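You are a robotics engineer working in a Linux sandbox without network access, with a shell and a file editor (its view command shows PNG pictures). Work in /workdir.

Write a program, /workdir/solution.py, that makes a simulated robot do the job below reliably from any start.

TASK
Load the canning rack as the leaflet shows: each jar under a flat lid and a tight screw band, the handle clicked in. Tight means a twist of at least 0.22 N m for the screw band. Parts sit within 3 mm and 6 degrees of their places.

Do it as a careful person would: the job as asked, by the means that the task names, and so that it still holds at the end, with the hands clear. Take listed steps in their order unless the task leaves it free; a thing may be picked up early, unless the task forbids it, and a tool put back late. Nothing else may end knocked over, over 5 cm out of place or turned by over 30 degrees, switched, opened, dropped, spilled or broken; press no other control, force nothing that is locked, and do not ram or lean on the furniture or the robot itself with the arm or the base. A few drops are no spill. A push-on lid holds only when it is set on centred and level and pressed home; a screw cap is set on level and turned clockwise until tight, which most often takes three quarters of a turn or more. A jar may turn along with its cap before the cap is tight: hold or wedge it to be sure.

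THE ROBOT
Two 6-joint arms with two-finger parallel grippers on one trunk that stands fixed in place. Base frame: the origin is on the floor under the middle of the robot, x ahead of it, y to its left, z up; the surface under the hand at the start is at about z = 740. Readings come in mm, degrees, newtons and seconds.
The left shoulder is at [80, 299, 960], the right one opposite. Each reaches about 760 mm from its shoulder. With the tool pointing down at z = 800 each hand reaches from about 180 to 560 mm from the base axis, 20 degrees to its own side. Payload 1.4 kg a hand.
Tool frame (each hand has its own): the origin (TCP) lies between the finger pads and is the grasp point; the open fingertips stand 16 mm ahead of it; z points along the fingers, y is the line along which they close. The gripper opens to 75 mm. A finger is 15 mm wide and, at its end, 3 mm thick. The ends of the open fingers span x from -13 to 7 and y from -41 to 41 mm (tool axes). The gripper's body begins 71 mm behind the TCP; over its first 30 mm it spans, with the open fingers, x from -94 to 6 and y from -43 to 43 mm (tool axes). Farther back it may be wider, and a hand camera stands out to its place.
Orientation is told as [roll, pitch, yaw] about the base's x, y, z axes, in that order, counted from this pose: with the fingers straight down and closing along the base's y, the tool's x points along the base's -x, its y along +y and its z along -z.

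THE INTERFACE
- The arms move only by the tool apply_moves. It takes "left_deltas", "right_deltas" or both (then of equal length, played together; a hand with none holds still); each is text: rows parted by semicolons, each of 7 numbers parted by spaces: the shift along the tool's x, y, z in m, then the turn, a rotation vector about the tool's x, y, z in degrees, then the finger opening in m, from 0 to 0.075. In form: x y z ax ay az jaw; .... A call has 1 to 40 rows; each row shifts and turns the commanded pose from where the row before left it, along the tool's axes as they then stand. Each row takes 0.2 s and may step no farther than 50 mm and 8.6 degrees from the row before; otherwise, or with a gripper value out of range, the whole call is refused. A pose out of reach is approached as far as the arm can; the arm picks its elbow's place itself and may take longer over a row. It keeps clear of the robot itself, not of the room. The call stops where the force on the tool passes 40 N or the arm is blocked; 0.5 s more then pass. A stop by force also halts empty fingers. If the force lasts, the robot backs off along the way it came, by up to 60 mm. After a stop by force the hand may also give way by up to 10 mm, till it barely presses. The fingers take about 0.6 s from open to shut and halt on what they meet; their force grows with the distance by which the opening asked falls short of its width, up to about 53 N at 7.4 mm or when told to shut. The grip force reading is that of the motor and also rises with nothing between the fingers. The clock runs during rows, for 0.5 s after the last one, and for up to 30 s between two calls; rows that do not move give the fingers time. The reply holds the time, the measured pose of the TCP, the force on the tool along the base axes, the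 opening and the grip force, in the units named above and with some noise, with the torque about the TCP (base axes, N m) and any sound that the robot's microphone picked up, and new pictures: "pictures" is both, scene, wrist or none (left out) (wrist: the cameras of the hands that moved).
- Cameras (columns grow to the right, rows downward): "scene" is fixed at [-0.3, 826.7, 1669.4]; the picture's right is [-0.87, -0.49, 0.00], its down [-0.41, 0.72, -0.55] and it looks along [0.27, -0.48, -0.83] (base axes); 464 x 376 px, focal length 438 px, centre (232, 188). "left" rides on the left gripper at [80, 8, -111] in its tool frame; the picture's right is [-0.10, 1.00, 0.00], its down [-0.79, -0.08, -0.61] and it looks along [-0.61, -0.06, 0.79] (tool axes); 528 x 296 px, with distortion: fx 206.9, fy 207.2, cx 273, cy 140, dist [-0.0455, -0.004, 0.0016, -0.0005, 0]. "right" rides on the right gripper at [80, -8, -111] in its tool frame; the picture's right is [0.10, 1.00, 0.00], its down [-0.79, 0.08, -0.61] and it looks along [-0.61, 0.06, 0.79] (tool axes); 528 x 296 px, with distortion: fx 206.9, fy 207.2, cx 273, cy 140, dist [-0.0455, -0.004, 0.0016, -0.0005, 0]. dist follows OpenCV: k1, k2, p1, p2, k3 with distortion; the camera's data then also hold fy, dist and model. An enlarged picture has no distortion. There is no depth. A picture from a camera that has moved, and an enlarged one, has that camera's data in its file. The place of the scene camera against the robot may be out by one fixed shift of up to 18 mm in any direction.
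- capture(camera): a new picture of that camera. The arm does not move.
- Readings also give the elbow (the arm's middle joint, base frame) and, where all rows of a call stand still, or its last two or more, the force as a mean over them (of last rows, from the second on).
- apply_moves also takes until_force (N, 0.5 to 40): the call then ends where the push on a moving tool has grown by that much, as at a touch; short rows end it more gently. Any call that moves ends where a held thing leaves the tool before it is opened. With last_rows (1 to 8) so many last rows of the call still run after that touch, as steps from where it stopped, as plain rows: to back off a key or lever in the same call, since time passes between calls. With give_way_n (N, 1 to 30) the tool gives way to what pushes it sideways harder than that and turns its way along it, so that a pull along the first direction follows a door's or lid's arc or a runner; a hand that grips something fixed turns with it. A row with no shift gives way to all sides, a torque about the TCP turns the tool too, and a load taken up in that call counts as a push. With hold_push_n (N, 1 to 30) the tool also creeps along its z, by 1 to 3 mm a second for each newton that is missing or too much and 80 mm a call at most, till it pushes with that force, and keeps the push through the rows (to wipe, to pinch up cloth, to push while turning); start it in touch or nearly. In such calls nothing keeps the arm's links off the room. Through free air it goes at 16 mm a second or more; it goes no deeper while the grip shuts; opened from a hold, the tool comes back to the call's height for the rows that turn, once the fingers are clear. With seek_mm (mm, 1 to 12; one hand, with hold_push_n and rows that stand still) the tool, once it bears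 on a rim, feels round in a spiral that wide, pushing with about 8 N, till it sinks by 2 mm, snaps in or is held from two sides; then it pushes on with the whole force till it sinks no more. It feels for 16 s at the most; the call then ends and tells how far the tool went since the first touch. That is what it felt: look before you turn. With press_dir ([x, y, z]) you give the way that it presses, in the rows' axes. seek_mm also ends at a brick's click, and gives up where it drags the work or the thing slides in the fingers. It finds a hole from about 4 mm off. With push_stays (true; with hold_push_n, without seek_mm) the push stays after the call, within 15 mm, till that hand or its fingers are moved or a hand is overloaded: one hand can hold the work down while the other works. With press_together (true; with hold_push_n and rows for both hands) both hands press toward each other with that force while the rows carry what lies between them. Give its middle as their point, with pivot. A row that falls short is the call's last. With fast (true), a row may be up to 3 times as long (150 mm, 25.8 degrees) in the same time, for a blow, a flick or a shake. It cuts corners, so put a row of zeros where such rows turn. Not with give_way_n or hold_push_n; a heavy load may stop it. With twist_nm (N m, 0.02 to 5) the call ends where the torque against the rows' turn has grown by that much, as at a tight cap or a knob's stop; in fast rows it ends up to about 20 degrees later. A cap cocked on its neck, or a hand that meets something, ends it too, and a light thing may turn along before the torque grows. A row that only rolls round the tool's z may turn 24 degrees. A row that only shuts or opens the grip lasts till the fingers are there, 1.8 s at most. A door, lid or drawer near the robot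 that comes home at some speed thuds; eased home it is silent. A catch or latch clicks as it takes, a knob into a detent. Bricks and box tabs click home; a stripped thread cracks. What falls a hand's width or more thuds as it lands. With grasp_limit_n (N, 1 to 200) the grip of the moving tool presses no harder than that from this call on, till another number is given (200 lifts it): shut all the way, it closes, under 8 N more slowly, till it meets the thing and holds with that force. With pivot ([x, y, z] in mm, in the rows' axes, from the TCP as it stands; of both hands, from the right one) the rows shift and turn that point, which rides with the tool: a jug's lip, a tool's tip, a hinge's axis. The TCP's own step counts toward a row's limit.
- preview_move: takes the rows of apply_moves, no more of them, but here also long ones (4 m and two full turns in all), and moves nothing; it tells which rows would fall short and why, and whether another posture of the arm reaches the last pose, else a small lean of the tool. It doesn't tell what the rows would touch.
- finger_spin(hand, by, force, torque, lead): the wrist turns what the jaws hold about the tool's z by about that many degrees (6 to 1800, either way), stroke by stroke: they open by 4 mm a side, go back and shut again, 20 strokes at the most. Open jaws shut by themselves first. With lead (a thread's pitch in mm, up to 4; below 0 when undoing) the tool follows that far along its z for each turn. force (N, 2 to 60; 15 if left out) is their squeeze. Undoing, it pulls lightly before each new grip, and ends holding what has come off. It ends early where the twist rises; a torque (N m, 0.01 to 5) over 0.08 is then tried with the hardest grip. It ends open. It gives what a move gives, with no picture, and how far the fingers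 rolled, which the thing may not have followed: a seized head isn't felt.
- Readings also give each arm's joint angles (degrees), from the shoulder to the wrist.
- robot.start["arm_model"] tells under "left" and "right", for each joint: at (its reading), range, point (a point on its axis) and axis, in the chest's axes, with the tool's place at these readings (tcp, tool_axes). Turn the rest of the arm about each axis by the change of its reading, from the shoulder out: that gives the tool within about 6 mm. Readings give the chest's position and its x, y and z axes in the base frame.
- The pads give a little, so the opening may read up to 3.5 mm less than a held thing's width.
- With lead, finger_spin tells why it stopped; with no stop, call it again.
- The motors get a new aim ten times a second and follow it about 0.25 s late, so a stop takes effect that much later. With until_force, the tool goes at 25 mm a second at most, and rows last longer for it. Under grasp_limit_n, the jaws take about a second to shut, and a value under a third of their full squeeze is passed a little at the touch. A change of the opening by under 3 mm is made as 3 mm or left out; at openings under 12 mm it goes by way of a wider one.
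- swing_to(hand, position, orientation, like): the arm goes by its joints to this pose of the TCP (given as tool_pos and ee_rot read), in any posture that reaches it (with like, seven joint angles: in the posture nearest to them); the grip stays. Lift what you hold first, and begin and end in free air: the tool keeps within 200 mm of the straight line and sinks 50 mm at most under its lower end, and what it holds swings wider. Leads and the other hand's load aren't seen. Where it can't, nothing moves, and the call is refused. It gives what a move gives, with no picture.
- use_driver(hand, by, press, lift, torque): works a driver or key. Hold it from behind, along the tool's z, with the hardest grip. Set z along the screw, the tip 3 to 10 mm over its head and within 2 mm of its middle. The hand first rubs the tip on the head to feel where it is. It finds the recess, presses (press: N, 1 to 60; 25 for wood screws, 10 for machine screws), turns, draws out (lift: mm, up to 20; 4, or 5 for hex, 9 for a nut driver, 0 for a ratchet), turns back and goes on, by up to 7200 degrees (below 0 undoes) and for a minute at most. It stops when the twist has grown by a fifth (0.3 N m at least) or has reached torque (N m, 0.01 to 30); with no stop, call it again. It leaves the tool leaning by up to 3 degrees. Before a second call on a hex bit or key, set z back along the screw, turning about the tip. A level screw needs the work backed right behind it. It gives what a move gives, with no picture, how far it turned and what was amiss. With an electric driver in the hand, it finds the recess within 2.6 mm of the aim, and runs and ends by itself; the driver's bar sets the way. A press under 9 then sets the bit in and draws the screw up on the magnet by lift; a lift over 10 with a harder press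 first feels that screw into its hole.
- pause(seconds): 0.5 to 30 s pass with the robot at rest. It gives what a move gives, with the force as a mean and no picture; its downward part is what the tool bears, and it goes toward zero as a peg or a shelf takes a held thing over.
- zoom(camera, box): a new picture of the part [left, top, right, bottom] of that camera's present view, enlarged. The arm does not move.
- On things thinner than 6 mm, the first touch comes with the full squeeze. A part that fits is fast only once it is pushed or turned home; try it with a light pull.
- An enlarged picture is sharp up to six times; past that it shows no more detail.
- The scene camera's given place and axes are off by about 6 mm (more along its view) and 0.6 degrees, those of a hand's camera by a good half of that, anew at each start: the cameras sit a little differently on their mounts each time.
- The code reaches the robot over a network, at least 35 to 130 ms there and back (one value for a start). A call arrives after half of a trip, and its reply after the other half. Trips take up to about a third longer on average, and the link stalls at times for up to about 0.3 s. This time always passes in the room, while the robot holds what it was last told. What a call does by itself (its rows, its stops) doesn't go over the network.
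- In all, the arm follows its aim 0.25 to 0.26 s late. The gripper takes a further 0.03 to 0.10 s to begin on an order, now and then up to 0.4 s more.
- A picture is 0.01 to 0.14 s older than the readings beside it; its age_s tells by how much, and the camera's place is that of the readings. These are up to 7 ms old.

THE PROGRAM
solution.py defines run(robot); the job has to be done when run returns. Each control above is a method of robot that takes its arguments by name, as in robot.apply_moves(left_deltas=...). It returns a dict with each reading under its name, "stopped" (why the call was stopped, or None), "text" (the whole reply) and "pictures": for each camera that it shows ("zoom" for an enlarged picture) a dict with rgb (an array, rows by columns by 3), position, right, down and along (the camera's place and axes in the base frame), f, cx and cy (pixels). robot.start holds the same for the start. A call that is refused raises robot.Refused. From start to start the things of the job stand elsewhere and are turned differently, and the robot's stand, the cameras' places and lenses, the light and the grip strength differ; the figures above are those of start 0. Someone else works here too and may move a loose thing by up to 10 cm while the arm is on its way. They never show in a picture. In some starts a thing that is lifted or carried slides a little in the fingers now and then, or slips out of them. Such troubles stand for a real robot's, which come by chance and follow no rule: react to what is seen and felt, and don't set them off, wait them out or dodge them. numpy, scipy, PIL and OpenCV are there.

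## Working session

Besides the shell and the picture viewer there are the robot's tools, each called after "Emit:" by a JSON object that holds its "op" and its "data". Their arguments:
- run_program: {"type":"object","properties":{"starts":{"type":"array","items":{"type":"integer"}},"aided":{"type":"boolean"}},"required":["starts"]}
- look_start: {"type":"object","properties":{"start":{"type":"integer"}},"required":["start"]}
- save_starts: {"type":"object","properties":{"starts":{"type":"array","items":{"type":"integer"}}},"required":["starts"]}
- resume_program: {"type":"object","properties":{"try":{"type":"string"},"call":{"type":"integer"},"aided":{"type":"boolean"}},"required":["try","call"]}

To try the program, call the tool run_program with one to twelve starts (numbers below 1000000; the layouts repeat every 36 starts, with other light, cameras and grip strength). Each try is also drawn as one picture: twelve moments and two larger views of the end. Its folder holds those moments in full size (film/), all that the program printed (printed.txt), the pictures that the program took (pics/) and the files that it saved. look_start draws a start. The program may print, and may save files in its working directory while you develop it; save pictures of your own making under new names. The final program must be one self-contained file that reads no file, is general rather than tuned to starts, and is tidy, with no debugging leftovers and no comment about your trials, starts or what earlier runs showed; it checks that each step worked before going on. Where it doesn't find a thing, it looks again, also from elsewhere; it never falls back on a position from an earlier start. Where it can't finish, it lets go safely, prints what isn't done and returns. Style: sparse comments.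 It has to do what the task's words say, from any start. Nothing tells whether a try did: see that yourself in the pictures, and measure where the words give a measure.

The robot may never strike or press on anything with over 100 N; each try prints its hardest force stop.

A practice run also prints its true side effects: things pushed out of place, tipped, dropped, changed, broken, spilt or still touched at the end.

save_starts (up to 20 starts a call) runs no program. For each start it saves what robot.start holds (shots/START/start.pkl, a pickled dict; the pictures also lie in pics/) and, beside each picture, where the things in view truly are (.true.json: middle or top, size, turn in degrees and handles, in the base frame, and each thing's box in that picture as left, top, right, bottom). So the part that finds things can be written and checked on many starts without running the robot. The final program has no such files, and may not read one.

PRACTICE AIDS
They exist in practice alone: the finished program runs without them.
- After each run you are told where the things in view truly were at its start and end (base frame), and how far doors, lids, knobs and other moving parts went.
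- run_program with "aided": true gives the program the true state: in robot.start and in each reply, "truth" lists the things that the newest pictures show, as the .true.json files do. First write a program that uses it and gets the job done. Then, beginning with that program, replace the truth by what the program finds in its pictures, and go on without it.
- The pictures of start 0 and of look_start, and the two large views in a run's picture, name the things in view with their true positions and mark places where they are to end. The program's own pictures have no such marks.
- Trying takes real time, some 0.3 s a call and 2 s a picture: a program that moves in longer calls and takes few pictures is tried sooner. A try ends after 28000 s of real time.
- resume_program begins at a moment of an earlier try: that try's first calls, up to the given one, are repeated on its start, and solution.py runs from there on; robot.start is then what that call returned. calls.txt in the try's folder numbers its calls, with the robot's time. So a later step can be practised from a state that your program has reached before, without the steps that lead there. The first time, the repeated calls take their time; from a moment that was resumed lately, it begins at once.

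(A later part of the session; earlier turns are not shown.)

```bash
cd /workdir/dev; sed -n 1,400p m_work.py
```

```text
# ---------------------------------------------------------------- taking and putting down

@dataclass
class Hold:
    """A thing in the hand: the middle of its top and its axis in the tool's axes, and where and how it was taken."""
    kind: str
    top: np.ndarray
    axis: np.ndarray
    origin: np.ndarray
    taken: np.ndarray
    failures: int = 0

    @property
    def tilt(self):
        """The hand's tilt that holds it upright."""
        return float(np.degrees(np.arctan2(-self.axis[0], -self.axis[2])))

    @property
    def foot(self):
        return self.top - HEIGHT[self.kind] * self.axis


class Handling(Table):
    """Finds loose things, takes them and moves them about on the boards."""

    def __init__(self, robot):
        super().__init__(robot)
        self.hold = None

    def locate(self, arm, kind, guess, within=16, depth=6.0, axis=UP):
        """Top and axis of a thing that should be near the guess."""
        reach = RADIUS[kind] + within + 4
        view = arm.look(guess + circle(reach, 4), guess + circle(reach, -40 if kind == "handle" else -10))
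        if kind == "handle":
            merit, centre = measure_knob(view, guess, within, depth)
            self.log("locate", kind, centre, merit)  #D
            return (view.onto(centre, (centre[2] + KNOB_TOP) / 2), UP) if merit > 0.45 else None
        return identify(view, kind, guess, within, depth, axis)

    def holding(self, arm, kind):
        low, high = GRIP_WIDTH[kind]
        return low < arm.width < high

    def release(self, arm, opening=75.0):
        arm.load, arm.held, self.hold = 0.0, arm.held[:0], None
        arm.grip(opening)

    def close_on(self, arm, thing, kind, top, axis):
        """Shuts the fingers on a thing whose top and axis are given, and lifts it."""
        arm.grip(0.0)
        self.log("width", arm.width)  #D
        if not self.holding(arm, kind):
            raise Failed(f"the fingers missed the {kind}")
        self.things.remove(thing)
        if kind == "lid" and abs(top[2] - LEVEL[kind]) < 8:
            self.things.append(Thing("post", top - 3 * UP))
        if abs(top[2] - LEVEL.get(kind, 0) - 2) < 6 and thing.lean < 3:
            self.spots.append(top)
        p, axes = arm.pose()
        origin, top, axis = top, (top - p) @ axes * [1, 0, 1], axis @ axes * [1, 0, 1]
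        self.hold = Hold(kind, top, axis / np.linalg.norm(axis), origin, axes)
        arm.load = {"jar": 2.5, "handle": 0.7}.get(kind, 0.0)
        arm.held = top + solid(kind) @ levelling(self.hold.axis)
        arm.rise(45 if kind == "handle" else 32, 10.0)

    def grasp(self, arm, thing, tilts):
        if thing.lean < 5:
            return self.stance(arm, thing.kind, thing.place, tilts)
        return self.stance(arm, thing.kind, thing.place, [t for t in tilts if t + thing.lean < 47], across=thing.axis * [1, 1, 0])

    def pick(self, arm, thing, tilts):
        """Looks at a thing from close by and takes it, if it is there."""
        kind = thing.kind
        above, within = GRIP_DEPTH[kind] + 30, 22 if kind == "handle" else 16
        arm.jaw = 75.0
        for _ in range(3):
            plan = self.grasp(arm, thing, tilts)
            if plan is None:
                return
            axes, top = tool(*plan[1:]), grip_point(kind, plan[2])
            self.travel(arm, thing.place + above * UP - axes @ top, axes)
            found = self.locate(arm, kind, thing.place, within, axis=thing.axis)
            if found is None:
                self.aim_at(arm, thing.place, 0, 0, 190, thing.place[2] + 60)
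                found = self.locate(arm, kind, thing.place, within + 8)
                if found is None:
                    return self.look_about(arm, thing)
                self.travel(arm, found[0] + above * UP - axes @ top, axes, 0)
            same = flat(found[0] - thing.place) < 10 and (thing.lean > 5 or lean_of(found[1]) < 5)
            thing.place, thing.axis, thing.merit = *found, max(thing.merit, 0.9)
            if same:
                break
        self.log("pick", arm.hand, kind, thing.place, plan)  #D
        place = thing.place + GRIP_DEPTH[kind] * (UP - thing.axis)
        arm.jaw = OPENING[kind]
        for _ in range(3):
            arm.settle(place + (GRIP_DEPTH[kind] + 7) * UP, top, axes, 2.5, 6.0, 20.0)
            arm.settle(place, top, axes, 1.5, 4.0 if GRIP_DEPTH[kind] > 20 else 2.5)
            error = arm.point(top) - place
            self.log("at", error, arm.q[2])  #D
            if flat(error) < 5 and -7 < error[2] < max(3.5, GRIP_DEPTH[kind] / 4):
                return self.close_on(arm, thing, kind, thing.place, thing.axis)
        raise Failed(f"the fingers do not get round the {kind}")

    def look_about(self, arm, missing):
        """Searches from higher up where a thing has gone; what shows at its old place is trusted less."""
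        self.things.remove(missing)
        self.misses.append(missing)
        self.aim_at(arm, missing.place, 0, 0, 260, 960)
        self.scan(arm.look(), (missing.kind,))

    def check_hold(self, arm, view):
        """Measures anew how the thing sits in the fingers; tells whether it showed."""
        hold, (p, axes) = self.hold, arm.pose()
        if not self.holding(arm, hold.kind):
            raise Failed(f"the {hold.kind} has slipped out")
        centre, own, share = measure(view, hold.kind, p + axes @ hold.top, 10, 4.0, levelling(axes @ hold.axis).T)
        if hold.kind == "jar":
            fits = [fit_round(view, "jar", centre, 4.0, 3.0, rot(lean * axes[:, 1]) @ own) for lean in (0, -4, 4, -8, 8)]
            centre, own, share = max(fits, key=lambda fit: fit[2])
        self.log("hold", hold.top, (centre - p) @ axes, share, rotvec(own))  #D
        seen = share > (0.8 if hold.kind == "jar" else 0.55) and abs((centre - p) @ axes[:, 1]) < 3
        if seen:
            hold.top, hold.axis = (centre - p) @ axes, own[:, 2] @ axes
        return seen

    def put_down(self, arm, places):
        """Stands the held thing with its top at the first of these places that suits, or else where it was taken."""
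        hold = self.hold
        plans = ((place, self.stance(arm, hold.kind, place, [hold.tilt], top=hold.top)) for place in places)
        place, axes = next(((place, tool(*plan[1:])) for place, plan in plans if plan), (hold.origin, hold.taken))
        self.travel(arm, place + 35 * UP - axes @ hold.top, axes, 1)
        arm.settle(place + 8 * UP, hold.top, axes, 1.0 if hold.kind == "lid" else 4.0, 5.0)
        arm.move(place - {"lid": 1, "band": 3}.get(hold.kind, 6) * UP - axes @ hold.top, axes, 4.0, 1)
        self.log("put down", hold.kind, place, arm.point(hold.top) - place)  #D
        self.things = [t for t in self.things if t.kind != "post" or flat(t.place - place) > 10]
        self.things.append(Thing(hold.kind, at_height(arm.point(hold.top), place[2]), 2.0))
        arm.move(arm.pose()[0], wait=0)
        self.release(arm, OPENING[hold.kind])
        arm.rise(GRIP_DEPTH[hold.kind] + 25)

    def resting_places(self):
        """Where the top of the held thing could stand, those nearest to the left arm first."""
        kind, origin = self.hold.kind, self.hold.origin
        if kind == "handle":
            return [origin]
        if kind == "lid":
            return sorted((t.place + 3 * UP for t in self.loose("post")), key=self.left.distance)
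        return [spot + HEIGHT[kind] * UP for spot in self.free_spots(origin)]

    def find(self, kind):
        """The loose things of a kind; the table is searched if none is known."""
        views = {"jar": JAR_VIEWS, "handle": JAR_VIEWS, "lid": LID_VIEWS, "band": LID_VIEWS[:4] + FAR_VIEWS}[kind]
        kinds = ("jar", "lying") if kind == "jar" else (kind,)

        def any_of(least):
            return lambda: any(t.merit > least for k in kinds for t in self.loose(k))

        self.search(views, kinds, any_of(0.45))
        self.search(views, kinds, any_of(0), True)
        self.search(LID_VIEWS[:4] + JAR_VIEWS[:4], kinds, any_of(0))
        if not any_of(0)():
            raise Failed(f"no {kind} is to be seen")
        return [t for k in kinds for t in self.loose(k)]

    def suits(self, kind, target):
        """Whether what is held can be taken to the target as it is."""
        hold = self.hold
        fit = hold.kind == kind and self.working is self.left and (hold.failures < 2 or kind == "handle")
        return fit and self.placing(kind, target, hold.tilt, hold.top) is not None

    def fetch(self, kind, target):
        """Takes a thing of a kind in a way that suits the target; brings it nearer first if need be."""
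        left = self.left
        leans = {t: plan[1] for t in TILTS for plan in [self.placing(kind, target, t, margin=5.0)] if plan}
        tilts = [t for t in leans if leans[t] != HOOK_LEANS[1]] or list(leans)
        for _ in range(9):
            if self.hold and self.suits(kind, target):
                return
            if self.hold:
                places = self.resting_places()
                self.put_down(self.working, itertools.chain((p for p in places if self.stance(left, kind, p, tilts)), places))
            things = self.find(kind)
            sure = [t for t in things if t.merit > 0.45] or things
            upright = sorted((t for t in sure if t.kind == kind), key=lambda t: 20 * t.lean - left.distance(t.place))
            direct = next((t for t in upright if self.grasp(left, t, tilts)), None)
            options = [] if direct else [(plan[0], t, arm) for t in upright for arm in (left, self.right)
                                         for plan in [self.grasp(arm, t, TILTS)] if plan]
            if direct:
                self.pick(left, direct, tilts)
            elif options:
                _, thing, arm = min(options, key=lambda option: option[0])
                self.pick(arm, thing, TILTS)
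            elif upright:
                self.draw_nearer(upright[-1])
            else:
                self.stand_up(max(sure, key=lambda t: t.merit))
        raise Failed(f"no {kind} could be brought within reach")

    def draw_nearer(self, thing):
        """Drags a band that no hand can grip toward the nearer arm, with the shut fingertips inside it."""
        arm = min(self.left, self.right, key=lambda a: a.distance(thing.place))
        heading, tips = arm.heading(thing.place), np.array([0, 0, 15.5])
        self.aim_at(arm, thing.place, 0, 20, 230, 860)
        found = self.locate(arm, thing.kind, thing.place, 20)
        self.things.remove(thing)
        if found is None:
            return
        start = found[0] - polar(8, heading) - 6 * UP
        poses = (tool(heading, tilt) @ rz(roll) for tilt in range(40, 66, 3) for roll in (0, 70, -70))
        axes = next((a for a in poses if arm.reaches(start - a @ tips, a) and arm.reaches(start + 30 * UP - a @ tips, a, 0)
                     and self.gap(arm, [(start - a @ tips, a)], self.obstacles(), 0.0) > 3), None)
        if thing.kind != "band" or axes is None:
            raise Failed(f"a {thing.kind} is out of reach")
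        self.log("draw nearer", arm.hand, found[0])  #D
        arm.jaw = 0.0
        self.travel(arm, start + 30 * UP - axes @ tips, axes)
        arm.settle(start + 12 * UP, tips, axes, 2.0, 4.0)
        arm.settle(start, tips, axes, 3.0, 2.0)
        arm.move(start - polar(55, heading) - axes @ tips, axes, 8.0, 1, -2 * UP)
        arm.move(arm.pose()[0] + polar(6, heading) + 40 * UP, axes, 10.0, 0)
        arm.jaw = 75.0
        self.things.append(Thing("band", found[0] - polar(45, heading)))

    def lying_grips(self, arm, middle, mouth, lenient=True):
        """Ways to take a jar on its side, the easiest first: cost, the tool's pose, and whether it can then be stood up."""
        obstacles, grips = self.obstacles(middle), []
        skews = [(0, 0)] + [(s, r) for s in (0, 12, -12, 22, -22) for r in (0, 10, -10) if s or r] * lenient
        for (skew, roll), back, tilt, along in itertools.product(skews, (0, 1), range(-40, 51, 5), (6, -12)[:1 + lenient]):
            axes = rot(polar(roll, mouth)) @ tool(mouth + 180 * back + skew, tilt)
            p = middle + polar(along, mouth) - axes @ [-3, 0, 2]
            if arm.reaches(p, axes) and arm.reaches(p + 20 * UP, axes, 0):
                gap = self.gap(arm, [(p, axes), (p + 25 * UP, axes)], obstacles, 75.0, False)
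                stands = -45 <= (tilt - 90 if back else tilt + 90) <= 55 and not roll and along > 0
                if gap > 0:
                    cost = abs(skew) + abs(roll) - 0.5 * along + 0.2 * abs(tilt - 15) + 2 * max(0, 8 - gap) - 40 * stands
                    grips.append((cost, p, axes, stands))
        return sorted(grips, key=lambda grip: grip[0])

    def stand_up(self, thing):
        """Stands a lying jar on the board, or first lays it where the hand can do that."""
        arm = self.left
        arm.jaw = 75.0
        for _ in range(2):
            self.aim_at(arm, thing.place, 0, 0, 200, 880)
            view = arm.look(thing.place + circle(75, 30), thing.place + circle(75, -28))
            merit, middle, mouth = measure_lying(view, thing.place, 21)
            self.log("lying", merit, middle, mouth)  #D
            if merit < 0.4:
                return self.look_about(arm, thing)
            moved, thing.place = flat(middle - thing.place), middle
            if moved < 15:
                break
        grips = self.lying_grips(arm, middle, mouth)
        if not grips:
            raise Failed("the lying jar is out of reach")
        _, p, axes, stands = grips[0]
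        self.log("lying grip", grips[0][0], rotvec(axes @ DOWN), stands)  #D
        self.travel(arm, p + 65 * UP, axes, 1)
        arm.settle(p + 38 * UP, np.zeros(3), axes, 2.0, 6.0, 20.0)
        arm.settle(p, np.zeros(3), axes, 2.0, 3.0)
        self.close_on(arm, thing, "jar", middle + polar(37, mouth), polar(1, mouth))
        if stands:
            self.put_down(arm, self.resting_places())
        else:
            self.lay_down(arm)

    def lay_down(self, arm):
        """Lays the held jar where, and turned so that, it can be taken for standing up."""
        hold, axes = self.hold, arm.pose()[1]
        options, centre, across = [], hold.top - 37 * hold.axis, bearing(axes[:, 1])
        level = rz(90 - across) @ levelling(np.cross(axes[:, 1], polar(1, across + 90))) @ axes
        for spot, turn in itertools.product(self.free_spots(hold.origin, 55)[:8], range(-90, 91, 15)):
            axes = rz(arm.heading(spot) + turn) @ level
            p, mouth = spot + 28 * UP - axes @ centre, bearing(axes @ hold.axis)
            if arm.reaches(p, axes) and self.gap(arm, [(p, axes)], self.obstacles(), 75.0, False) > 3:
                count = sum(g[3] for d in (-12, 0, 12) for g in self.lying_grips(arm, spot + 28 * UP, mouth + d, False))
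                options.append((count, p, axes))
        count, p, axes = max(options, key=lambda option: option[0], default=[0] * 3)
        if not count:
            raise Failed("no room to turn the lying jar")
        self.log("lay down", count, p)  #D
        self.travel(arm, p + 35 * UP, axes, 1)
        arm.move(p + 8 * UP, axes)
        arm.move(p - 5 * UP, axes, 4.0, 1)
        arm.move(arm.pose()[0], wait=1)
        self.things.append(Thing("lying", at_height(arm.point(centre), BOARD + 28), 2.0))
        self.release(arm)
        arm.rise(60)

    def survey_jars(self):
        self.forget("jar", "lying", "handle")
        self.search(JAR_VIEWS[:4], ("jar", "handle"), lambda: False)
        self.search(JAR_VIEWS[4:], ("jar", "handle"), lambda: self.loose("handle"))

    def recover(self):
        """Gets the hand into free air, and looks for what it may have lost."""
        arm, hold = self.working, self.hold
        if hold:
            arm.grip(0.0)
        if hold and self.holding(arm, hold.kind):
            hold.failures += 1
            return arm.rise(50)
        last_seen = arm.pose()[0]
        self.release(arm)
        arm.rise(60)
        if hold and hold.kind in ("jar", "handle"):
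            self.survey_jars()
        elif hold:
            self.levels["lid"] = [LEVEL["lid"]] + [BOARD + 2] * (hold.kind == "lid" or len(self.levels["lid"]) > 1)
            for place in (hold.origin, last_seen):
                self.aim_at(arm, at_height(place, BOARD), 0, 0, 240, 930)
                self.scan(arm.look(), (hold.kind,))


# ---------------------------------------------------------------- the job

class Job(Handling):
    def __init__(self, robot):
        super().__init__(robot)
        self.prepared = self.handle_in = False

    def prepare(self):
        self.left.resync()
        self.right.resync()
        self.calibrate_left()
        self.calibrate_right()
        self.survey_jars()
        self.prepared = True

    def approach(self, target, ahead, above):
        """Carries the held thing to where the camera sees the target past it."""
        hold = self.hold
        plan = self.placing(hold.kind, target, hold.tilt, hold.top)
        if plan is None:
            raise Failed(f"the {hold.kind} can't reach its place as it is held")
        axes = tool(plan[0], hold.tilt)
        offset = -axes @ [ahead, 0, above]
        self.travel(self.left, target + at_height(offset, max(offset[2], 0.9 * above)) - axes @ hold.top, axes)
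        return axes

    def load_jar(self, k):
        arm = self.left
        self.fetch("jar", self.ring(k, JAR_TOP))
        hold = self.hold
        for shift in ([0, 0], [0, 0], [3.5, 0], [-3.5, 0], [0, 3], [0, -3], [7, 0], [-7, 0]):
            axes = self.approach(self.ring(k, JAR_TOP), 20, 95)
            self.check_hold(arm, arm.look(arm.point(hold.top) + circle(38)))
            if not self.track(self.rack_view(arm).without(arm.point(hold.top) + 1.05 * solid("jar"), *self.standing())):
                self.find_rack()
                axes = self.approach(self.ring(k, JAR_TOP), 0, 95)
            axes = levelling(axes @ hold.axis) @ axes
            foot, ring = hold.foot, self.ring(k, RING_TOP) + rz(bearing(axes[:, 1]) - 90) @ [*shift, 0]
            if any(self.stage):
                arm.settle(ring + 52 * UP, foot, axes, 5.0, 9.0, 20.0)
            arm.settle(ring + 7 * UP, foot, axes, 0.8, 3.5, 15.0)
            self.log("over ring", arm.point(foot) - ring)  #D
            arm.move(ring - 14 * UP - axes @ foot, axes, 5.0, 2)
            self.log("in ring", arm.point(foot) - ring)  #D
            if arm.point(foot)[2] < ring[2] - 7:
                break
            arm.rise(30)
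        else:
            raise Failed("the jar does not go into its ring")
        arm.move(self.ring(k, PLATE - 4) - axes @ foot, axes, 6.0, 2)
        self.log("down", arm.point(foot) - self.ring(k, PLATE))  #D
        self.stage[k] = JAR
        self.release(arm)
        arm.rise(60, wait=3)
        found = self.locate(arm, "jar", self.ring(k, JAR_TOP), 8, 3.0)
        if found is None or flat(found[0] - self.ring(k, 0)) > 8:
            self.review(k)

    def over_jar(self, k, below):
        """Carries a lid or band over a jar; gives the top and axis of what is below, and the hand's axes that hold it level."""
        arm, hold = self.left, self.hold
        for attempt in range(3):
            guess = self.ring(k, LID_TOP if below == "lid" else JAR_TOP)
            axes = self.approach(self.ring(k, BAND_SET if below == "lid" else JAR_TOP), 28 + 8 * attempt, 46)
            view = arm.look(arm.point(hold.top) + circle(34), guess + circle(40), guess + circle(40, -10))
            if not (self.check_hold(arm, view) or attempt) or lean_of(axes @ hold.axis) > 6:
                continue
            found = identify(view.without(arm.point(hold.top) + 1.03 * solid(hold.kind)), below, guess, 12, 3.0)
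            if found:
                return *found, levelling(axes @ hold.axis) @ axes
            self.find_rack()
        self.review(k)
        raise Failed(f"the {hold.kind} can't be lined up with its jar")

    def load_lid(self, k):
        """Lets a lid fall the last few millimetres, so that the fingers keep clear of the jar's neck."""
        arm = self.left
        self.fetch("lid", self.ring(k, JAR_TOP))
        hold = self.hold
        mouth, _, axes = self.over_jar(k, "jar")
        tips = max(hold.axis @ (hold.top - [x, 0, 15.5]) for x in (-6, 5))
        rest = mouth + (max(HEIGHT["lid"], tips) + 1.5) * UP
        arm.move(rest + 7 * UP - axes @ hold.top, axes, 15.0, 0)
        arm.settle(rest, hold.top, axes, 0.8, 2.0)
        self.log("lid at", tips, arm.point(hold.top) - rest, arm.q[2])  #D
```

```bash
cd /workdir/dev; sed -n 400,780p m_work.py; cat m_dev.py
```

```text
        self.log("lid at", tips, arm.point(hold.top) - rest, arm.q[2])  #D
        if not self.holding(arm, "lid"):
            raise Failed("the lid has slipped out")
        self.stage[k] = ASKEW
        self.release(arm, OPENING["lid"])
        arm.jaw = 75.0
        arm.rise(35, 10.0, 3)
        self.seat_lid(k)

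    def seat_lid(self, k):
        """Sees that a lid lies level on its jar; if not, pinches it and the neck together, which centres it."""
        arm = self.left
        for _ in range(4):
            guess = self.ring(k, LID_TOP)
            if np.linalg.norm(arm.point(grip_point("lid", 10)) - guess - 42 * UP) > 25:
                plan = self.stance(arm, "lid", guess, TILTS)
                self.travel(arm, guess + 42 * UP - tool(*plan[1:]) @ grip_point("lid", plan[2]), tool(*plan[1:]))
            found = self.locate(arm, "lid", guess, 14, 3.0)
            if found is None:
                self.review(k)
                raise Failed("the lid does not show on its jar")
            top, axis = found
            self.log("lid off", top - guess, lean_of(axis), self.true("flat", top), self.true("jelly", top))  #D
            if lean_of(axis) < 3.3 and flat(top - guess) < 7:
                self.stage[k] = LID
                return
            way = bearing(top - guess if lean_of(axis) < 3.3 else -axis)
            place = at_height(top - polar(1.5, way), guess[2] - 2)
            plan = self.stance(arm, "lid", place, TILTS, across=polar(1, way + 90))
            if plan is None:
                break
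            axes, held = tool(*plan[1:]), grip_point("lid", plan[2])
            self.travel(arm, place + 22 * UP - axes @ held, axes, 0)
            arm.jaw = OPENING["lid"]
            arm.settle(place, held, axes, 1.2, 2.0)
            self.log("pinch", wrap(plan[1] + 90 - way, 180), plan[2], arm.point(held) - place)  #D
            arm.grip(46.5)
            self.log("  width", arm.width)  #D
            arm.grip(OPENING["lid"])
            arm.jaw = 75.0
            arm.rise(42, 10.0, 3)
        raise Failed("the lid stays askew on its jar")

    def load_band(self, k):
        arm = self.left
        self.fetch("band", self.ring(k, BAND_SET))
        for shift in ([0, 0], [0, 0], [0, 2], [0, -2], [2.5, 0], [-3, 0]):
            lid, axis, axes = self.over_jar(k, "lid")
            self.log("target lid", lid - self.ring(k, LID_TOP), lean_of(axis), self.true("flat", lid))  #D
            if lean_of(axis) > 4.5 or flat(lid - self.ring(k, 0)) > 8:
                self.stage[k] = ASKEW
                return self.put_down(arm, self.resting_places())
            self.hook_band(lid, axes, shift)
            if self.band_is_on(lid):
                break
        else:
            raise Failed("the band does not go over its lid")
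        arm.move(arm.pose()[0], wait=0)
        self.stage[k], top = BAND, arm.point(self.hold.top)
        self.release(arm, OPENING["band"])
        self.screw(k, top)

    def hook_band(self, lid, axes, shift):
        """Hooks the band's low side over the lid, draws it back till it bears there, and lets it down level."""
        arm, foot, obstacles = self.left, self.hold.foot, self.obstacles(lid)

        def pose(way, along, depth, lean):
            leaning = rot(polar(lean, way + 90)) @ axes
            return lid + rz(way) @ [shift[0] + along, shift[1], -depth] - leaning @ foot, leaning

        def merit(lean):
            poses = [pose(ahead, 0, depth, lean) for depth in (-10, 5)]
            return min(self.gap(arm, poses, obstacles, arm.width, False), 2) - 9 * sum(not arm.reaches(*p, -2) for p in poses)

        ahead = bearing(axes[:, 1]) - 90
        lean = max(HOOK_LEANS, key=merit)
        way, lean = ahead + 180 * (lean < 0), abs(lean)
        p, leaning = pose(way, 0.5, -10, lean)
        arm.move(p, leaning, 15.0, 2)
        arm.trim(p + leaning @ foot + 10 * (arm.arc(foot) - UP), foot, 0.9, 3.0, 4)
        arm.lower(foot, lid[2] - 3, 2.0)
        self.log("hook", way - ahead, self.hold.tilt, (arm.point(foot) - lid) @ rz(way), arm.q[2])  #D
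        arm.follow([pose(way, along, 4, lean) for along in (-1.5, -3.5, -5.5)], 1, -polar(0.8, way, 2.5))
        drawn = (arm.point(foot) - lid) @ rz(way) - [*shift, 0]
        self.log("  drawn", drawn)  #D
        if drawn[2] > 2:
            return
        path = [pose(way, drawn[0] - 0.5, depth, lean) for depth, lean in ((5, 8), (6.5, 5), (8, 2), (9, 0))]
        arm.follow(path, 1, -polar(0.6, way, 3.0))
        self.log("  level", (arm.point(foot) - lid) @ rz(way))  #D
        if arm.point(foot)[2] > lid[2] - 4.5:
            arm.wiggle(1.0, 4.0)
            self.log("  wiggled", (arm.point(foot) - lid) @ rz(way))  #D

    def band_is_on(self, lid):
        """Whether the held band has got down to the thread; in doubt it is lifted, to see if the jar comes along."""
        arm, hold = self.left, self.hold
        seen = self.check_hold(arm, arm.look(arm.point(hold.top) + circle(36)))
        p, axes = arm.pose()
        depth = lid[2] - arm.point(hold.foot)[2]
        self.log("  depth", depth, lean_of(axes @ hold.axis), self.peek(lid))  #D
        if seen and depth > 4.3 and lean_of(axes @ hold.axis) < 5:
            return True
        arm.move(p + 22 * UP, axes, 6.0, 3)
        view = arm.look(lid + circle(36), lid + circle(36, 30)).without(arm.point(hold.top) + solid("band"))
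        tone = ring_tones(view, lid, np.eye(3), 15, 18, 21)
        self.log("  lifted", tone, self.peek(lid))  #D
        if tone[2] > 0.3 and tone[1] < 0.7 * tone[2]:
            return False
        arm.move(p, axes, 6.0, 1, -3 * UP)
        return True

    def check_band(self, k, guess):
        found = self.locate(self.left, "band", guess, 10, 5.0)
        if found is None:
            self.left.rise(35)
            self.review(k)
            raise Failed("the band does not show on its jar")
        return found[0]

    def band_pose(self, place, yaw, tilt, roll, top):
        """The tool's pose when it holds a band whose jar leans in its ring, standing on the edge of its foot."""
        lean, a = rot(polar(roll, yaw)), np.radians(abs(roll))
        along = place[2] - self.plate - (29.5 - 28 * np.sin(a)) / np.cos(a)
        axes = lean @ tool(yaw, tilt)
        return at_height(place, self.plate + 29.5) + along * lean[:, 2] - axes @ top, axes

    def stroke_range(self, place, tilt, roll=0.0):
        """The yaws between which the hand can turn a band, with the jar leaning sideways by roll."""
        arm, obstacles, ends = self.left, self.obstacles(place), []
        for way in (1, -1):
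            turn = -5
            while turn < 95:
                pose = self.band_pose(place, arm.heading(place) + way * (turn + 5), tilt, roll, grip_point("band", tilt))
                if not arm.reaches(*pose) or self.gap(arm, [pose], obstacles, 66, False) < 6:
                    break
                turn += 5
            ends.append(arm.heading(place) + way * turn)
        return ends

    def swivel(self, place, yaw, tilt, wait):
        """Turns the open hand about a band."""
        arm, top = self.left, grip_point("band", tilt)
        poses = arm.line((arm.point(top), arm.pose()[1]), (place, tool(yaw, tilt)), 12, 8.0)
        arm.follow([(p - axes @ top, axes) for p, axes in poses], wait)

    def surround(self, k, place, yaw, tilt):
        """Brings the open fingers round a band on its jar; gives where its top truly is."""
        arm, top, axes = self.left, grip_point("band", tilt), tool(yaw, tilt)
        if np.linalg.norm(arm.point(top) - place) < 14:
            self.swivel(place, yaw, tilt, 3)
        else:
            arm.jaw = 75.0
            self.travel(arm, place + 35 * UP - axes @ top, axes)
        return self.check_band(k, place)

    def take_band(self, place, yaw, tilt):
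        """Grips a band on its jar; gives where its top lies in the tool's axes."""
        arm, top = self.left, grip_point("band", tilt)
        if np.linalg.norm(arm.point(top) - place) > 7 or abs(rotvec(arm.pose()[1] @ tool(yaw, tilt).T)).max() > 5:
            self.swivel(place, yaw, tilt, 2)
        arm.trim(place, top, 1.3, 2.0, 3)
        self.log("regrip", arm.point(top) - place)  #D
        arm.grip(0.0)
        if not self.holding(arm, "band"):
            raise Failed("the fingers missed the band on its jar")
        p, axes = arm.pose()
        return (place - p) @ axes * [1, 0, 1]

    def screw(self, k, place=None):
        """Turns a band down its thread stroke by stroke, till it is seated and then tight."""
        arm, seat = self.left, self.ring(k, BAND_TOP)
        ranges = {tilt: self.stroke_range(seat, tilt) for tilt in TILTS}
        tilt = max(ranges, key=lambda t: ranges[t][0] - ranges[t][1] - 1.5 * abs(t - 5))
        (start, end), place, last = ranges[tilt], seat + 3 * UP if place is None else place, 99
        self.log("strokes", tilt, start - end)  #D
        for _ in range(int(1500 / max(start - end, 90))):
            place = self.surround(k, place, start, tilt)
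            height = place[2] - seat[2]
            self.log("band height", height)  #D
            if height < 0.8 or (height < 3 and last - height < (start - end) / 250):
                if self.tighten(k, place):
                    return
                place = self.surround(k, place, start, tilt)
            top, last = self.take_band(place, start, tilt), height
            place = place - np.clip(height, 0, (start - end) / 80) * UP
            yaws = np.linspace(start, end, int((start - end) / 7.5) + 2)[1:]
            arm.follow([self.band_pose(place, yaw, tilt, 0, top) for yaw in yaws], 1, -12 * UP)
            self.log("stroke", arm.point(top) - place, self.twist(top))  #D
            arm.move(arm.pose()[0], wait=0)
            self.release(arm, OPENING["band"])
        raise Failed("the band does not go down its thread")

    def twist(self, top):
        """The torque that the hand feels about the band."""
        reply, axes = self.left.reply, self.left.pose()[1]
        return np.array(reply["left_torque"]) - np.cross(axes @ top, reply["left_force"]) / 1000

    def tighten(self, k, place):
        """Wedges the jar by leaning it in its ring, so that it can't turn along, and twists the band."""
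        arm = self.left
        plans = [(min(a - b, 80) - 0.5 * abs(tilt - 5), tilt, way, (a + b) / 2, min(a - b, 80) / 2)
                 for tilt in TILTS for way in (1, -1) for a, b in [self.stroke_range(place, tilt, 16 * way)]]
        _, tilt, way, middle, half = max(plans)
        start, end = middle + half, middle - half
        self.log("wedge plan", tilt, way, start - end)  #D
        top = self.take_band(place, start, tilt)
        self.log("before", self.peek(place))  #D
        yaw, moment, twist = start - 10, 0.0, 0.0
        arm.follow([self.band_pose(place, start - 10 * t, tilt, 13 * way * t, top) for t in np.linspace(0.2, 1, 5)], 1, -12 * UP)
        while twist < TWIST and yaw > end + 12:
            axis = arm.pose()[1] @ (UP @ tool(0, tilt))
            roll, moment, yaw = way * np.clip(lean_of(axis) + 1, 14, 19), min(moment + 0.15, 0.75), yaw - 4
            arm.follow([self.band_pose(place, y, tilt, roll, top) for y in (yaw + 2, yaw)], 1, -12 * UP, polar(way * moment, yaw))
            twist = self.twist(top) @ axis
            self.log("wedge", yaw - start, lean_of(axis), twist, self.peek(place))  #D
        arm.follow([self.band_pose(place, yaw - 12 * t * t, tilt, 13 * way * (1 - t), top) for t in np.linspace(0.1, 1, 7)], 1, -5 * UP)
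        arm.move(place - tool(yaw - 14, tilt) @ top, tool(yaw - 14, tilt), wait=1)
        self.release(arm, OPENING["band"])
        if twist < TWIST:
            return False
        arm.jaw = 75.0
        arm.rise(40, 12.0, 3)
        found = self.locate(arm, "band", place, 12)
        self.log("tight", found and (found[0] - self.ring(k, BAND_TOP), lean_of(found[1])), self.peek(place))  #D
        if found and lean_of(found[1]) < 4 and found[0][2] < self.ring(k, BAND_TOP)[2] + 3:
            self.stage[k] = TIGHT
        return self.stage[k] == TIGHT

    def find_socket(self, yaw):
        """Looks past the held rod for the hole in the middle of the rack."""
        arm, hold = self.left, self.hold
        axes = tool(yaw, hold.tilt)
        for attempt, aside in enumerate((16, -24, 28, -12)):
            self.travel(arm, self.socket() + rz(yaw) @ [min(25 - 3 * hold.tilt, 0), aside, 80] - axes @ hold.foot, axes)
            self.track(self.rack_view(arm, 125).without(*self.standing()))
            hole = measure_socket(arm.look(self.socket() + circle(24)), self.socket())
            self.log("socket", hole is not None and hole - self.socket())  #D
            if hole is not None:
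                return hole
            if attempt == 1:
                self.find_rack()
        self.find_rack()
        return self.socket()

    def push_home(self, hole, tip, axes):
        """Pushes ever harder, as long as the rod stays in the socket, till it is heard to snap in."""
        arm = self.left
        for force in (8, 12, 16, 20, 25):
            p = arm.point(tip)
            arm.follow([(p - depth * UP - axes @ tip, axes) for depth in (2, 4)], 2, -force * UP)
            self.log("push", force, arm.point(tip) - hole, arm.snapped)  #D
            if arm.snapped or flat(arm.point(tip) - hole) > 9:
                break
        arm.move(arm.pose()[0], wait=1)

    def load_handle(self):
        arm = self.left
        self.fetch("handle", self.socket() + 170 * UP)
        hold, tip, level = self.hold, self.hold.foot, None
        yaw = self.placing("handle", self.socket() + 170 * UP, hold.tilt, hold.top)[0]
        hole, axes = self.find_socket(yaw), tool(yaw, hold.tilt)
        self.travel(arm, hole + 28 * UP - axes @ tip, axes)
        view = arm.look(arm.point(tip) + circle(18, -8), arm.point(tip) + circle(18, 70))
        seen, share = measure_rod(view, arm.point(tip), axes @ hold.axis)
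        self.log("rod", hold.tilt, (seen - arm.point(tip)) @ rz(yaw), share, view.free(view.project(seen - 8 * UP)))  #D
        if share > 0.6:
            shift = (seen - arm.point(tip)) @ rz(yaw) * [view.free(view.project(seen - 8 * UP)), 1, 0]
            tip = tip + (rz(yaw) @ shift) @ axes
        arm.snapped = False
        for shift in [np.zeros(3)] + sorted(lattice(2.2, 6.6, 2.2, 0), key=lambda s: np.hypot(s[0], 1.8 * s[1])):
            spot = hole + rz(yaw) @ shift + (level or 0) * UP
            off = arm.land(spot, tip, axes, 5.0 if level else 10.0, 0.5, 2.5) + spot - hole
            arm.wiggle(1.5, 7.0)
            depth = (arm.point(tip) - hole)[2]
            self.log("land", shift, off @ rz(yaw), depth)  #D
            if depth < min(level or 0, off[2]) - 4 or depth < -9:
                self.push_home(hole, tip, axes)
                if arm.snapped:
                    return self.leave_handle()
                arm.rise(40, 8.0)
            else:
                level = level or off[2]
            if not self.holding(arm, "handle"):
                break
        raise Failed("the handle does not go into its socket")

    def leave_handle(self):
        self.handle_in = True
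        self.things.append(Thing("handle", at_height(self.rack, KNOB_TOP)))
        self.release(self.left)
        self.left.rise(60)

    def review(self, k):
        """Looks what a ring holds, and takes that as its stage; where nothing can be made out, the stage stays."""
        arm, seen, known = self.left, [], min(self.stage[k], BAND)
        self.find_rack()
        for yaw in (0, 45, -45):
            top = self.ring(k, JAR_TOP)
            self.aim_at(arm, top, yaw, 0, 200, JAR_TOP + (110 if self.hold else 50))
            view = arm.look(top + circle(48, 8), self.ring(k, PLATE) + circle(30))
            for stage, kind, z in ((BAND, "band", BAND_TOP + 3), (LID, "lid", LID_TOP), (JAR, "jar", JAR_TOP)):
                found = identify(view, kind, self.ring(k, z), 10, 4.0)
                if found and coloured_like(view, kind, found[0], levelling(found[1]).T):
                    seen.append(stage)
            spots = dark_spots(view, top, 30)
            if len(spots) and (flat(spots[:, None] - rack_holes(self.rack)[12 + 3 * k:][:3]).min(0) < 3.5).all():
                seen.append(EMPTY)
            if seen and max(seen) >= known:
                break
        self.log("review", k, self.stage[k], seen)  #D
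        if seen and max(seen) != known:
            self.stage[k] = ASKEW if max(seen) == LID else max(seen)

    def step(self):
        """Does the next thing that the leaflet asks for; far rings come before near ones."""
        if not self.prepared:
            return self.prepare()
        k = min(range(6), key=lambda k: (PHASE[self.stage[k]], -self.stage[k], -self.left.distance(self.ring(k, 0))))
        self.save(); self.log("==", k, self.stage)  #D
        if self.stage[k] == TIGHT:
            return self.load_handle()
        (self.load_jar, self.load_lid, self.seat_lid, self.load_band, self.screw)[self.stage[k]](k)

    def work(self):
        """Goes on step by step; gives the reason if it gets no further."""
        best, troubles = 0, 0
        while not self.handle_in:
            try:
                self.step()
                reason = "the steps do not hold"
            except (Failed, self.left.robot.Refused) as trouble:
                reason = str(trouble)
                self.log("TROUBLE", reason)  #D
                if self.hold and self.hold.kind == "handle" and self.left.snapped:
                    self.attempt(self.leave_handle)
                else:
                    self.attempt(self.recover)
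            progress = sum(self.stage) + self.prepared
            best, troubles = max(best, progress), 0 if progress > best else troubles + 1
            if troubles > 7:
                return reason

    def attempt(self, action):
        try:
            action()
        except (Failed, self.left.robot.Refused) as trouble:
            self.log("TROUBLE in", action.__name__, trouble)  #D
            return False
        return True

    def withdraw(self):
        """Puts down what is still held and takes the hand clear."""
        arm = self.working
        if self.hold:
            self.attempt(lambda: self.put_down(arm, self.resting_places()))
        if arm.jaw < 75:
            self.attempt(lambda: self.release(arm))
        self.attempt(lambda: self.park(arm))

    def missing(self):
        counts = [(sum(s < stage for s in self.stage), what) for stage, what in
                  ((JAR, "jars to load"), (LID, "lids to set on"), (TIGHT, "bands to screw tight"))]
        return [f"{n} {what}" for n, what in counts if n] + ["the handle to click in"] * (not self.handle_in)


def run(robot):
    job = Job(robot)
    job = begin(robot)  #D
    reason = job.work()
    job.withdraw()
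    job.log("end", job.stage, job.handle_in)  #D
    if not job.handle_in:
        print(f"Not done, as {reason}. Still left: {', '.join(job.missing())}.")


import pickle, time, traceback
class Logged:
    def __init__(self, robot):
        self._r = robot; self.start = robot.start; self.Refused = robot.Refused; self._n = 0; self.note = None; self.clock = 0; self.truth = []
        self._f = open('log.pkl', 'wb'); self._put('start', {}, robot.start)
    def _put(self, name, kw, r):
        d = dict(r); d['wall'] = time.time(); d['cpu'] = time.process_time(); d['note'] = self.note; self.note = None; d['pictures'] = {c: {k: v for k, v in p.items() if k != 'rgb'} for c, p in (r.get('pictures') or {}).items()}
        self.clock = r.get('clock', self.clock)
        if r.get('pictures'): self.truth = r.get('truth') or []
        pickle.dump((self._n, name, kw, d), self._f); self._f.flush()
    def __getattr__(self, name):
        fn = getattr(self._r, name)
        def call(**kw):
            self._n += 1
            if self._n > 1400: raise SystemExit('call budget')
            try: r = fn(**kw)
            except self.Refused as e:
                LOG.write(f"{self._n} !! refused {name} {e}\n"); self._put(name, kw, dict(text=str(e))); raise
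            self._put(name, kw, r)
            extra = [l for l in r.get('text', '').splitlines() if not l.startswith(('left_', 'right_', 'clock', 'chest', 'left joints', 'right joints', 'head pan', 'stops so far'))]
            if name not in ('zoom', 'capture', 'preview_move') and (r.get('stopped') or extra): LOG.write(f"{self._n} !! {name} {r.get('stopped')} {extra}\n")
            return r
        return call
LOG = open('notes.txt', 'w', buffering=1); STATES = open('states.pkl', 'wb')
def fmt(v):
    if isinstance(v, (float, np.floating)): return f'{v:.2f}'
    if isinstance(v, np.ndarray): return '[' + ' '.join(f'{x:.{2 if np.abs(v).max() < 1.5 else 1}f}' for x in v.ravel()) + ']'
    if isinstance(v, (list, tuple)): return '(' + ' '.join(map(fmt, v)) + ')'
    return str(v)
def _log(self, *a):
    r = self.left.robot; LOG.write(f'{r._n} {r.clock:.0f}s ' + ' '.join(map(fmt, a)) + '\n')
def _true(self, name, near):
    c = [t for t in self.left.robot.truth if name in t['name']]
    if not c: return None
    t = min(c, key=lambda t: flat(np.array(t['centre']) - near)); return [int(v) for v in t['centre'] + [t['yaw'], t['tilt']]]
def _peek(self, near):
    if not AIDED: return ''
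    self.left.picture([200, 20, 340, 160]); j, b, r = _true(self, 'jelly', near), _true(self, 'band', near), _true(self, 'rack', near)
    return 'jar', j, 'band', b, 'rel', j and b and wrap(b[3] - j[3]), 'rack', r
def _save(self):
    strip = lambda a: {k: v for k, v in a.__dict__.items() if k not in ("robot", "lens", "reply")}
    d = {k: v for k, v in self.__dict__.items() if k not in ('left', 'right', 'working', 'things', 'hold', 'misses')}
    pickle.dump((self.left.robot._n, dict(job=d, things=[t.__dict__ for t in self.things], working=self.working.hand, left=strip(self.left), right=strip(self.right))), STATES); STATES.flush()
def _load(self, st):
    self.__dict__.update(st['job']); self.things = [Thing(**t) for t in st['things']]; self.working = getattr(self, st['working'])
    self.left.__dict__.update(st['left']); self.right.__dict__.update(st['right'])
Table.log, Table.peek, Table.true, Table.save, Table.restore = _log, _peek, _true, _save, _load
_look = Arm.look
def _look_logged(self, *c):
    self.robot.note = dict(camera=self.camera(), pose=self.pose(), width=self.width); return _look(self, *c)
Arm.look = _look_logged
AIDED = False
def begin(robot):
    global AIDED
    AIDED = 'truth' in robot.start
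    if len(robot.start.get('pictures') or {}) < 3:
        robot.start = dict(robot.start, pictures={h: robot.capture(camera=h)['pictures'][h] for h in ('left', 'right')})
    return Job(Logged(robot))
def guarded(job, f, *a):
    job.save(); job.log('==', f.__name__, *[x for x in a if isinstance(x, (int, str))])
    try: f(*a); return True
    except Exception as e:
        job.log('EXC', traceback.format_exc() if not isinstance(e, Failed) else e); print(f.__name__, a, repr(e)); return False
```

```bash
cd /workdir/dev; cat m_geo.py; cat ed.py; cat mock.py
```

```text
import copy
import itertools
from dataclasses import dataclass, field

import cv2
import numpy as np
from scipy import ndimage
from scipy.optimize import least_squares
from scipy.spatial.transform import Rotation

TABLE, BOARD = 740.0, 750.0
PLATE = TABLE + 7.0
SIDE = {"left": 1, "right": -1}
DOWN = np.diag([-1.0, 1.0, -1.0])
UP = np.array([0.0, 0.0, 1.0])
Q_LOW = np.array([-148.0, -88, 2, -88, 2, -118])
Q_HIGH = np.array([173.0, 118, 175, 88, 178, 118])


# ---------------------------------------------------------------- geometry

def rx(deg):
    c, s = np.cos(np.radians(deg)), np.sin(np.radians(deg))
    return np.array([[1, 0, 0], [0, c, -s], [0, s, c]])


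def ry(deg):
    c, s = np.cos(np.radians(deg)), np.sin(np.radians(deg))
    return np.array([[c, 0, s], [0, 1, 0], [-s, 0, c]])


def rz(deg):
    c, s = np.cos(np.radians(deg)), np.sin(np.radians(deg))
    return np.array([[c, -s, 0], [s, c, 0], [0, 0, 1]])


def rot(vector):
    return cv2.Rodrigues(np.radians(np.asarray(vector, float)))[0]


def rotvec(matrix):
    return Rotation.from_matrix(matrix).as_rotvec(degrees=True)


def polar(radius, deg, z=0.0):
    return np.array([radius * np.cos(np.radians(deg)), radius * np.sin(np.radians(deg)), z])


def bearing(v):
    return float(np.degrees(np.arctan2(v[1], v[0])))


def wrap(deg, period=360.0):
    return (deg + period / 2) % period - period / 2


def flat(v):
    return np.hypot(np.asarray(v)[..., 0], np.asarray(v)[..., 1])


def lean_of(axis):
    return float(np.degrees(np.arccos(np.clip(axis[2], -1, 1))))


def levelling(axis):
    """The least turn that sets an axis upright."""
    return rot(np.cross(axis, UP) * lean_of(axis) / (flat(axis) + 1e-9))


def circle(radius, z=0.0, step=30.0):
    a = np.radians(np.arange(0, 360, step))
    return np.c_[radius * np.cos(a), radius * np.sin(a), np.full(len(a), z)]


def at_height(p, z):
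    return np.array([p[0], p[1], z], float)


def tool(yaw, tilt):
    """Tool axes with a level closing line, the fingers leaning forward by tilt."""
    return rz(yaw) @ ry(-tilt) @ DOWN


def chain(side, q):
    """Joint origins, joint axes, link mass centres and the tool pose."""
    r1 = rz(-side * q[0])
    r2 = r1 @ ry(q[1])
    r3 = r2 @ ry(q[2] - 90)
    r4 = r3 @ ry(q[3] - 90)
    r5 = r4 @ rx(side * (q[4] - 90))
    r6 = r5 @ rz(side * q[5]) @ DOWN
    base = np.array([60.0, 300.0 * side, 960.0])
    shoulder = base + 20 * r1[:, 0]
    elbow = shoulder + 264 * r2[:, 2]
    wrist = elbow + r3 @ [245, 0, 60]
    hand = wrist - 74 * r4[:, 2]
    origins = np.array([base, shoulder, elbow, wrist, hand, hand])
    axes = np.array([-side * UP, r1[:, 1], r1[:, 1], r1[:, 1], side * r4[:, 0], side * r5[:, 2]])
    centres = np.array([base, shoulder + 130 * r2[:, 2], elbow + r3 @ [120, 0, 55],
                        wrist - 55 * r4[:, 2], hand, hand + r6 @ [15, 0, 80]])
    return origins, axes, centres, hand + r6 @ [44, 0, 166.33], r6


def forward(side, q):
    return chain(side, q)[3:]


def inverse(side, p, axes):
    w = p - axes @ [44, 0, 166.33] - [60, 300 * side, 960]
    turn = bearing(w)
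    m = rz(-turn) @ axes @ DOWN
    pitch = np.arctan2(m[0, 2], m[2, 2])
    u, v = flat(w) - 20 + 74 * np.sin(pitch), w[2] + 74 * np.cos(pitch)
    upper, fore = 264.0, np.hypot(245, 60)
    bend = np.arccos(np.clip((u * u + v * v - upper ** 2 - fore ** 2) / (2 * upper * fore), -1, 1))
    q2 = np.arctan2(u, v) - np.arctan2(fore * np.sin(bend), upper + fore * np.cos(bend))
    q3 = bend + np.arctan2(60, 245)
    return np.degrees([-side * np.radians(turn), q2, q3, pitch - q2 - q3 + np.pi,
                       np.pi / 2 - side * np.arcsin(np.clip(m[1, 2], -1, 1)),
                       side * np.arctan2(m[1, 0], m[1, 1])])


def wrench_torques(side, q, force, moment=(0, 0, 0)):
    """Joint torques (N m) that balance a push and a twist exerted by the tool."""
    origins, axes, _, p, _ = chain(side, q)
    return (np.cross(axes, p - origins) @ force) / 1000 + axes @ moment


def weight_torques(side, q):
    origins, axes, centres, _, _ = chain(side, q)
    mass = np.array([0, 1.47, 0.98, 0.47, 0.4, 0.6])
    moments = np.cumsum((mass[:, None] * centres)[::-1], 0)[::-1]
    lever = moments - np.cumsum(mass[::-1])[::-1, None] * origins
    return (axes[:, 0] * lever[:, 1] - axes[:, 1] * lever[:, 0]) * 9.81e-3


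def sub(fn, old, new, count=1):
    s=open(fn).read(); assert s.count(old)==count, (fn, old[:60], s.count(old)); open(fn,'w').write(s.replace(old,new))
def between(fn, a, b, new):
    s=open(fn).read(); assert s.count(a)==1,(a,s.count(a)); i=s.index(a); j=s.index(b,i); open(fn,'w').write(s[:i]+new+s[j:])
"""Kinematic stand-in for the robot with perfect eyes: catches logic and reach errors."""
import sys,os,json,glob,pickle,io,time
import numpy as np
os.makedirs('/tmp/mock',exist_ok=True); os.chdir('/tmp/mock')
exec(compile(open('/workdir/solution.py').read(),'/workdir/solution.py','exec'))
class W: pass
_sag=Arm.sag
Arm.sag=lambda self,q,force=(0,0,0),moment=(0,0,0): _sag(self,q,force if self.load==0.7 else (0,0,0))
def layout(s):
    T={}
    for f in glob.glob(f'/workdir/shots/{s}/pics/*.true.json'):
        d=json.load(open(f)); d=d if isinstance(d,list) else d.get('things',d)
        for t in d: T[t['name'],tuple(t['centre'])]=t
    rng=np.random.default_rng(s); W.things=[]
    for t in T.values():
        c=np.array(t['centre'],float)
        if 'rack' in t['name']: W.rack=np.r_[c[:2],t['yaw']%60]
        elif 'jelly' in t['name']: W.things.append(dict(kind='jar',top=c+(37*UP if t['tilt']<30 else [0,37,0]),axis=UP if t['tilt']<30 else np.array([0,1.,0])))
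        elif 'lid' in t['name']: W.things.append(dict(kind='lid',top=c+2.3*UP,axis=UP))
        elif 'band' in t['name']: W.things.append(dict(kind='band',top=c+7*UP,axis=UP))
    lids=np.mean([t['top'] for t in W.things if t['kind']=='lid'],0); jars=np.mean([t['top'] for t in W.things if t['kind']=='jar'],0)
    for kind,n,c,z,sp in (('band',3,lids+[210,0,0],764,(70,110,0)),('handle',1,jars+[130,-110,0],911,(40,30,0))):
        while n:
            p=at_height(c,z)+rng.uniform(-1,1,3)*sp
            if min(flat(p-t['top']) for t in W.things)>(60 if kind=='band' else 62-rng.random()*10): W.things.append(dict(kind=kind,top=p,axis=UP)); n-=1
class Robot:
    class Refused(Exception): pass
    def __init__(s,n):
        s.start=pickle.load(open(f'/workdir/shots/{n}/start.pkl','rb')); s.clock=0; s.calls=0; s.held=None
        s.arms={h:Arm(s,h) for h in SIDE}
        for a in s.arms.values(): a.tw=0
    def reply(s,**k):
        r=dict(stopped=None,text='',clock=s.clock,pictures={},**k)
        for h,a in s.arms.items():
            p,x=forward(a.side,a.q); r[h+'_tool_pos']=p; r[h+'_ee_rot']=Rotation.from_matrix(x@DOWN).as_euler('xyz',degrees=True)
            r[h+'_grip_width']=a.width; r[h+'_force']=np.zeros(3); r[h+'_torque']=np.array([0,0,.6*(abs(x[2,1])>.2)]); r[h+'_joint angles']=[0]*7
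        if s.held and s.held[0]['kind']=='handle' and s.held[0]['top'][2]<925 and flat(s.held[0]['top'][:2]-W.rack[:2])<9: r['text']='heard: snap'
        return r
    def swing_to(s,hand,position,orientation,like):
        s.arms[hand].command=np.array(position),Rotation.from_euler('xyz',orientation,degrees=True).as_matrix()@DOWN; return s.reply()
    def apply_moves(s,pictures,**k):
        h='left' if 'left_deltas' in k else 'right'; a=s.arms[h]; s.calls+=1; s.clock+=.6
        for row in k[h+'_deltas'].split(';'):
            v=np.array(row.split(),float); p,x=a.command; a.command=p+x@v[:3]*1000,x@rot(v[3:6]); s.clock+=.2
            assert np.linalg.norm(v[:3])<=.05 and np.linalg.norm(v[3:6])<=8.6
            load=(s.held is not None and s.held[0]['kind']=='jar')*2.5; a.load=load; c=inverse(a.side,*a.command)-a.sag(a.q); old=a.pose()[1]
            a.q=np.clip(a.q,c-a.drag(a.q,1)*1.1,c-a.drag(a.q,-1)*1.1); p,x=a.pose()
            if s.held and s.held[3]==h:
                t=s.held[0]
                if 'thread' in t: t['thread']+=max(0,-rotvec(x@old.T)[2]); t['top'][2]=BAND_TOP+max(0,5-t['thread']/100)
                else: t['top'],t['axis']=p+x@s.held[1],x@s.held[2]
            if v[6]==0 and a.width>60:
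                near=[t for t in W.things if np.linalg.norm(t['top']-t['axis']*min(GRIP_DEPTH[t['kind']]-8,30)-p)<22]
                t=max(near,key=lambda t:t['top'][2]) if near else None
                a.width=np.mean(GRIP_WIDTH[t['kind']]) if t else 0; s.held=t and (t,(t['top']-p)@x,t['axis']@x,h)
            elif v[6]>0:
                if s.held and s.held[3]==h:
                    t=s.held[0]; s.held=None; inrack=flat(t['top'][:2]-W.rack[:2])<110
                    if t['kind']!='handle':
                        if t['axis'][2]>.8: t['axis']=UP; t['top'][2]={'jar':JAR_TOP,'lid':LID_TOP,'band':t['top'][2] if 'thread' in t else BAND_TOP+5}[t['kind']] if inrack else {'jar':824,'lid':772,'band':764}[t['kind']]
                        else: t['top'][2]=778
                    if inrack and t['kind']=='band':
                        t.setdefault('thread',0); t['top'][:2]=min((u['top'] for u in W.things if u['kind']=='jar'),key=lambda q:flat(q-t['top']))[:2]
                a.width=v[6]*1000
        return s.reply()
    def capture(s,camera): s.clock+=.1; return dict(pictures={camera:s.start['pictures'][camera]})
    def zoom(s,camera,box): s.clock+=.1; return dict(pictures={'zoom':s.start['pictures'][camera]})
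def near(kind,g,within,lying=False):
    c=[t for t in W.things if t['kind']==kind and (t['axis'][2]<.5)==lying and np.linalg.norm((t['top']-37*t['axis']*lying-g)*[1,1,.5])<within+6]
    return c[0] if c else None
def measure(view,kind,g,within=12,depth=6,axes=None):
    t=near(kind,g,within); return (t['top'].copy(),levelling(t['axis']).T,1.) if t else (g,np.eye(3),0.)
def coloured_like(*a): return True
def measure_knob(view,g,within=12,depth=4):
    t=near('handle',g,within); return (1.,t['top'].copy()) if t else (0.,g)
def measure_lying(view,g,within=12):
    t=near('jar',g,within,True); return (1.,t['top']-37*t['axis'],bearing(t['axis'])) if t else (0.,g,0)
def vis(view,kind,allowed,lying=False): return [t for t in W.things if t['kind']==kind and (t['axis'][2]<.5)==lying and allowed(t['top']) and view.free(view.project(t['top'])) and flat(t['top']-view.p)<350]
def find_round(view,kind,z,allowed): return [(.8,t['top'].copy()) for t in vis(view,kind,allowed)]
def find_knob(view,allowed): return find_round(view,'handle',0,allowed)
def find_lying(view,allowed): return [(.8,t['top']-37*t['axis'],bearing(t['axis'])) for t in vis(view,'jar',allowed,True)]
def track_rack(view,rack,within,turn): return W.rack,PLATE,15
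def measure_socket(view,g): return at_height(W.rack,SOCKET_TOP)
def measure_rod(view,tip,axis): return tip,1.
def cal(self): self.rack=W.rack.copy()
def calr(self): self.search(RIGHT_VIEWS[:4],('lid','band'),lambda:False)
Table.calibrate_left,Table.calibrate_right=cal,calr
for n in map(int,sys.argv[1:]):
    layout(n); r=Robot(n); t=time.time()
    if 'LOG' in globals(): LOG.write(f'######## {n}\n')
    run(r)
    print(n,'clock %.0f calls %d cpu %.0f'%(r.clock,r.calls,time.time()-t),'in rack',{k:sum(t['kind']==k and flat(t['top'][:2]-W.rack[:2])<95 for t in W.things) for k in ('jar','lid','band','handle')},flush=True)
```

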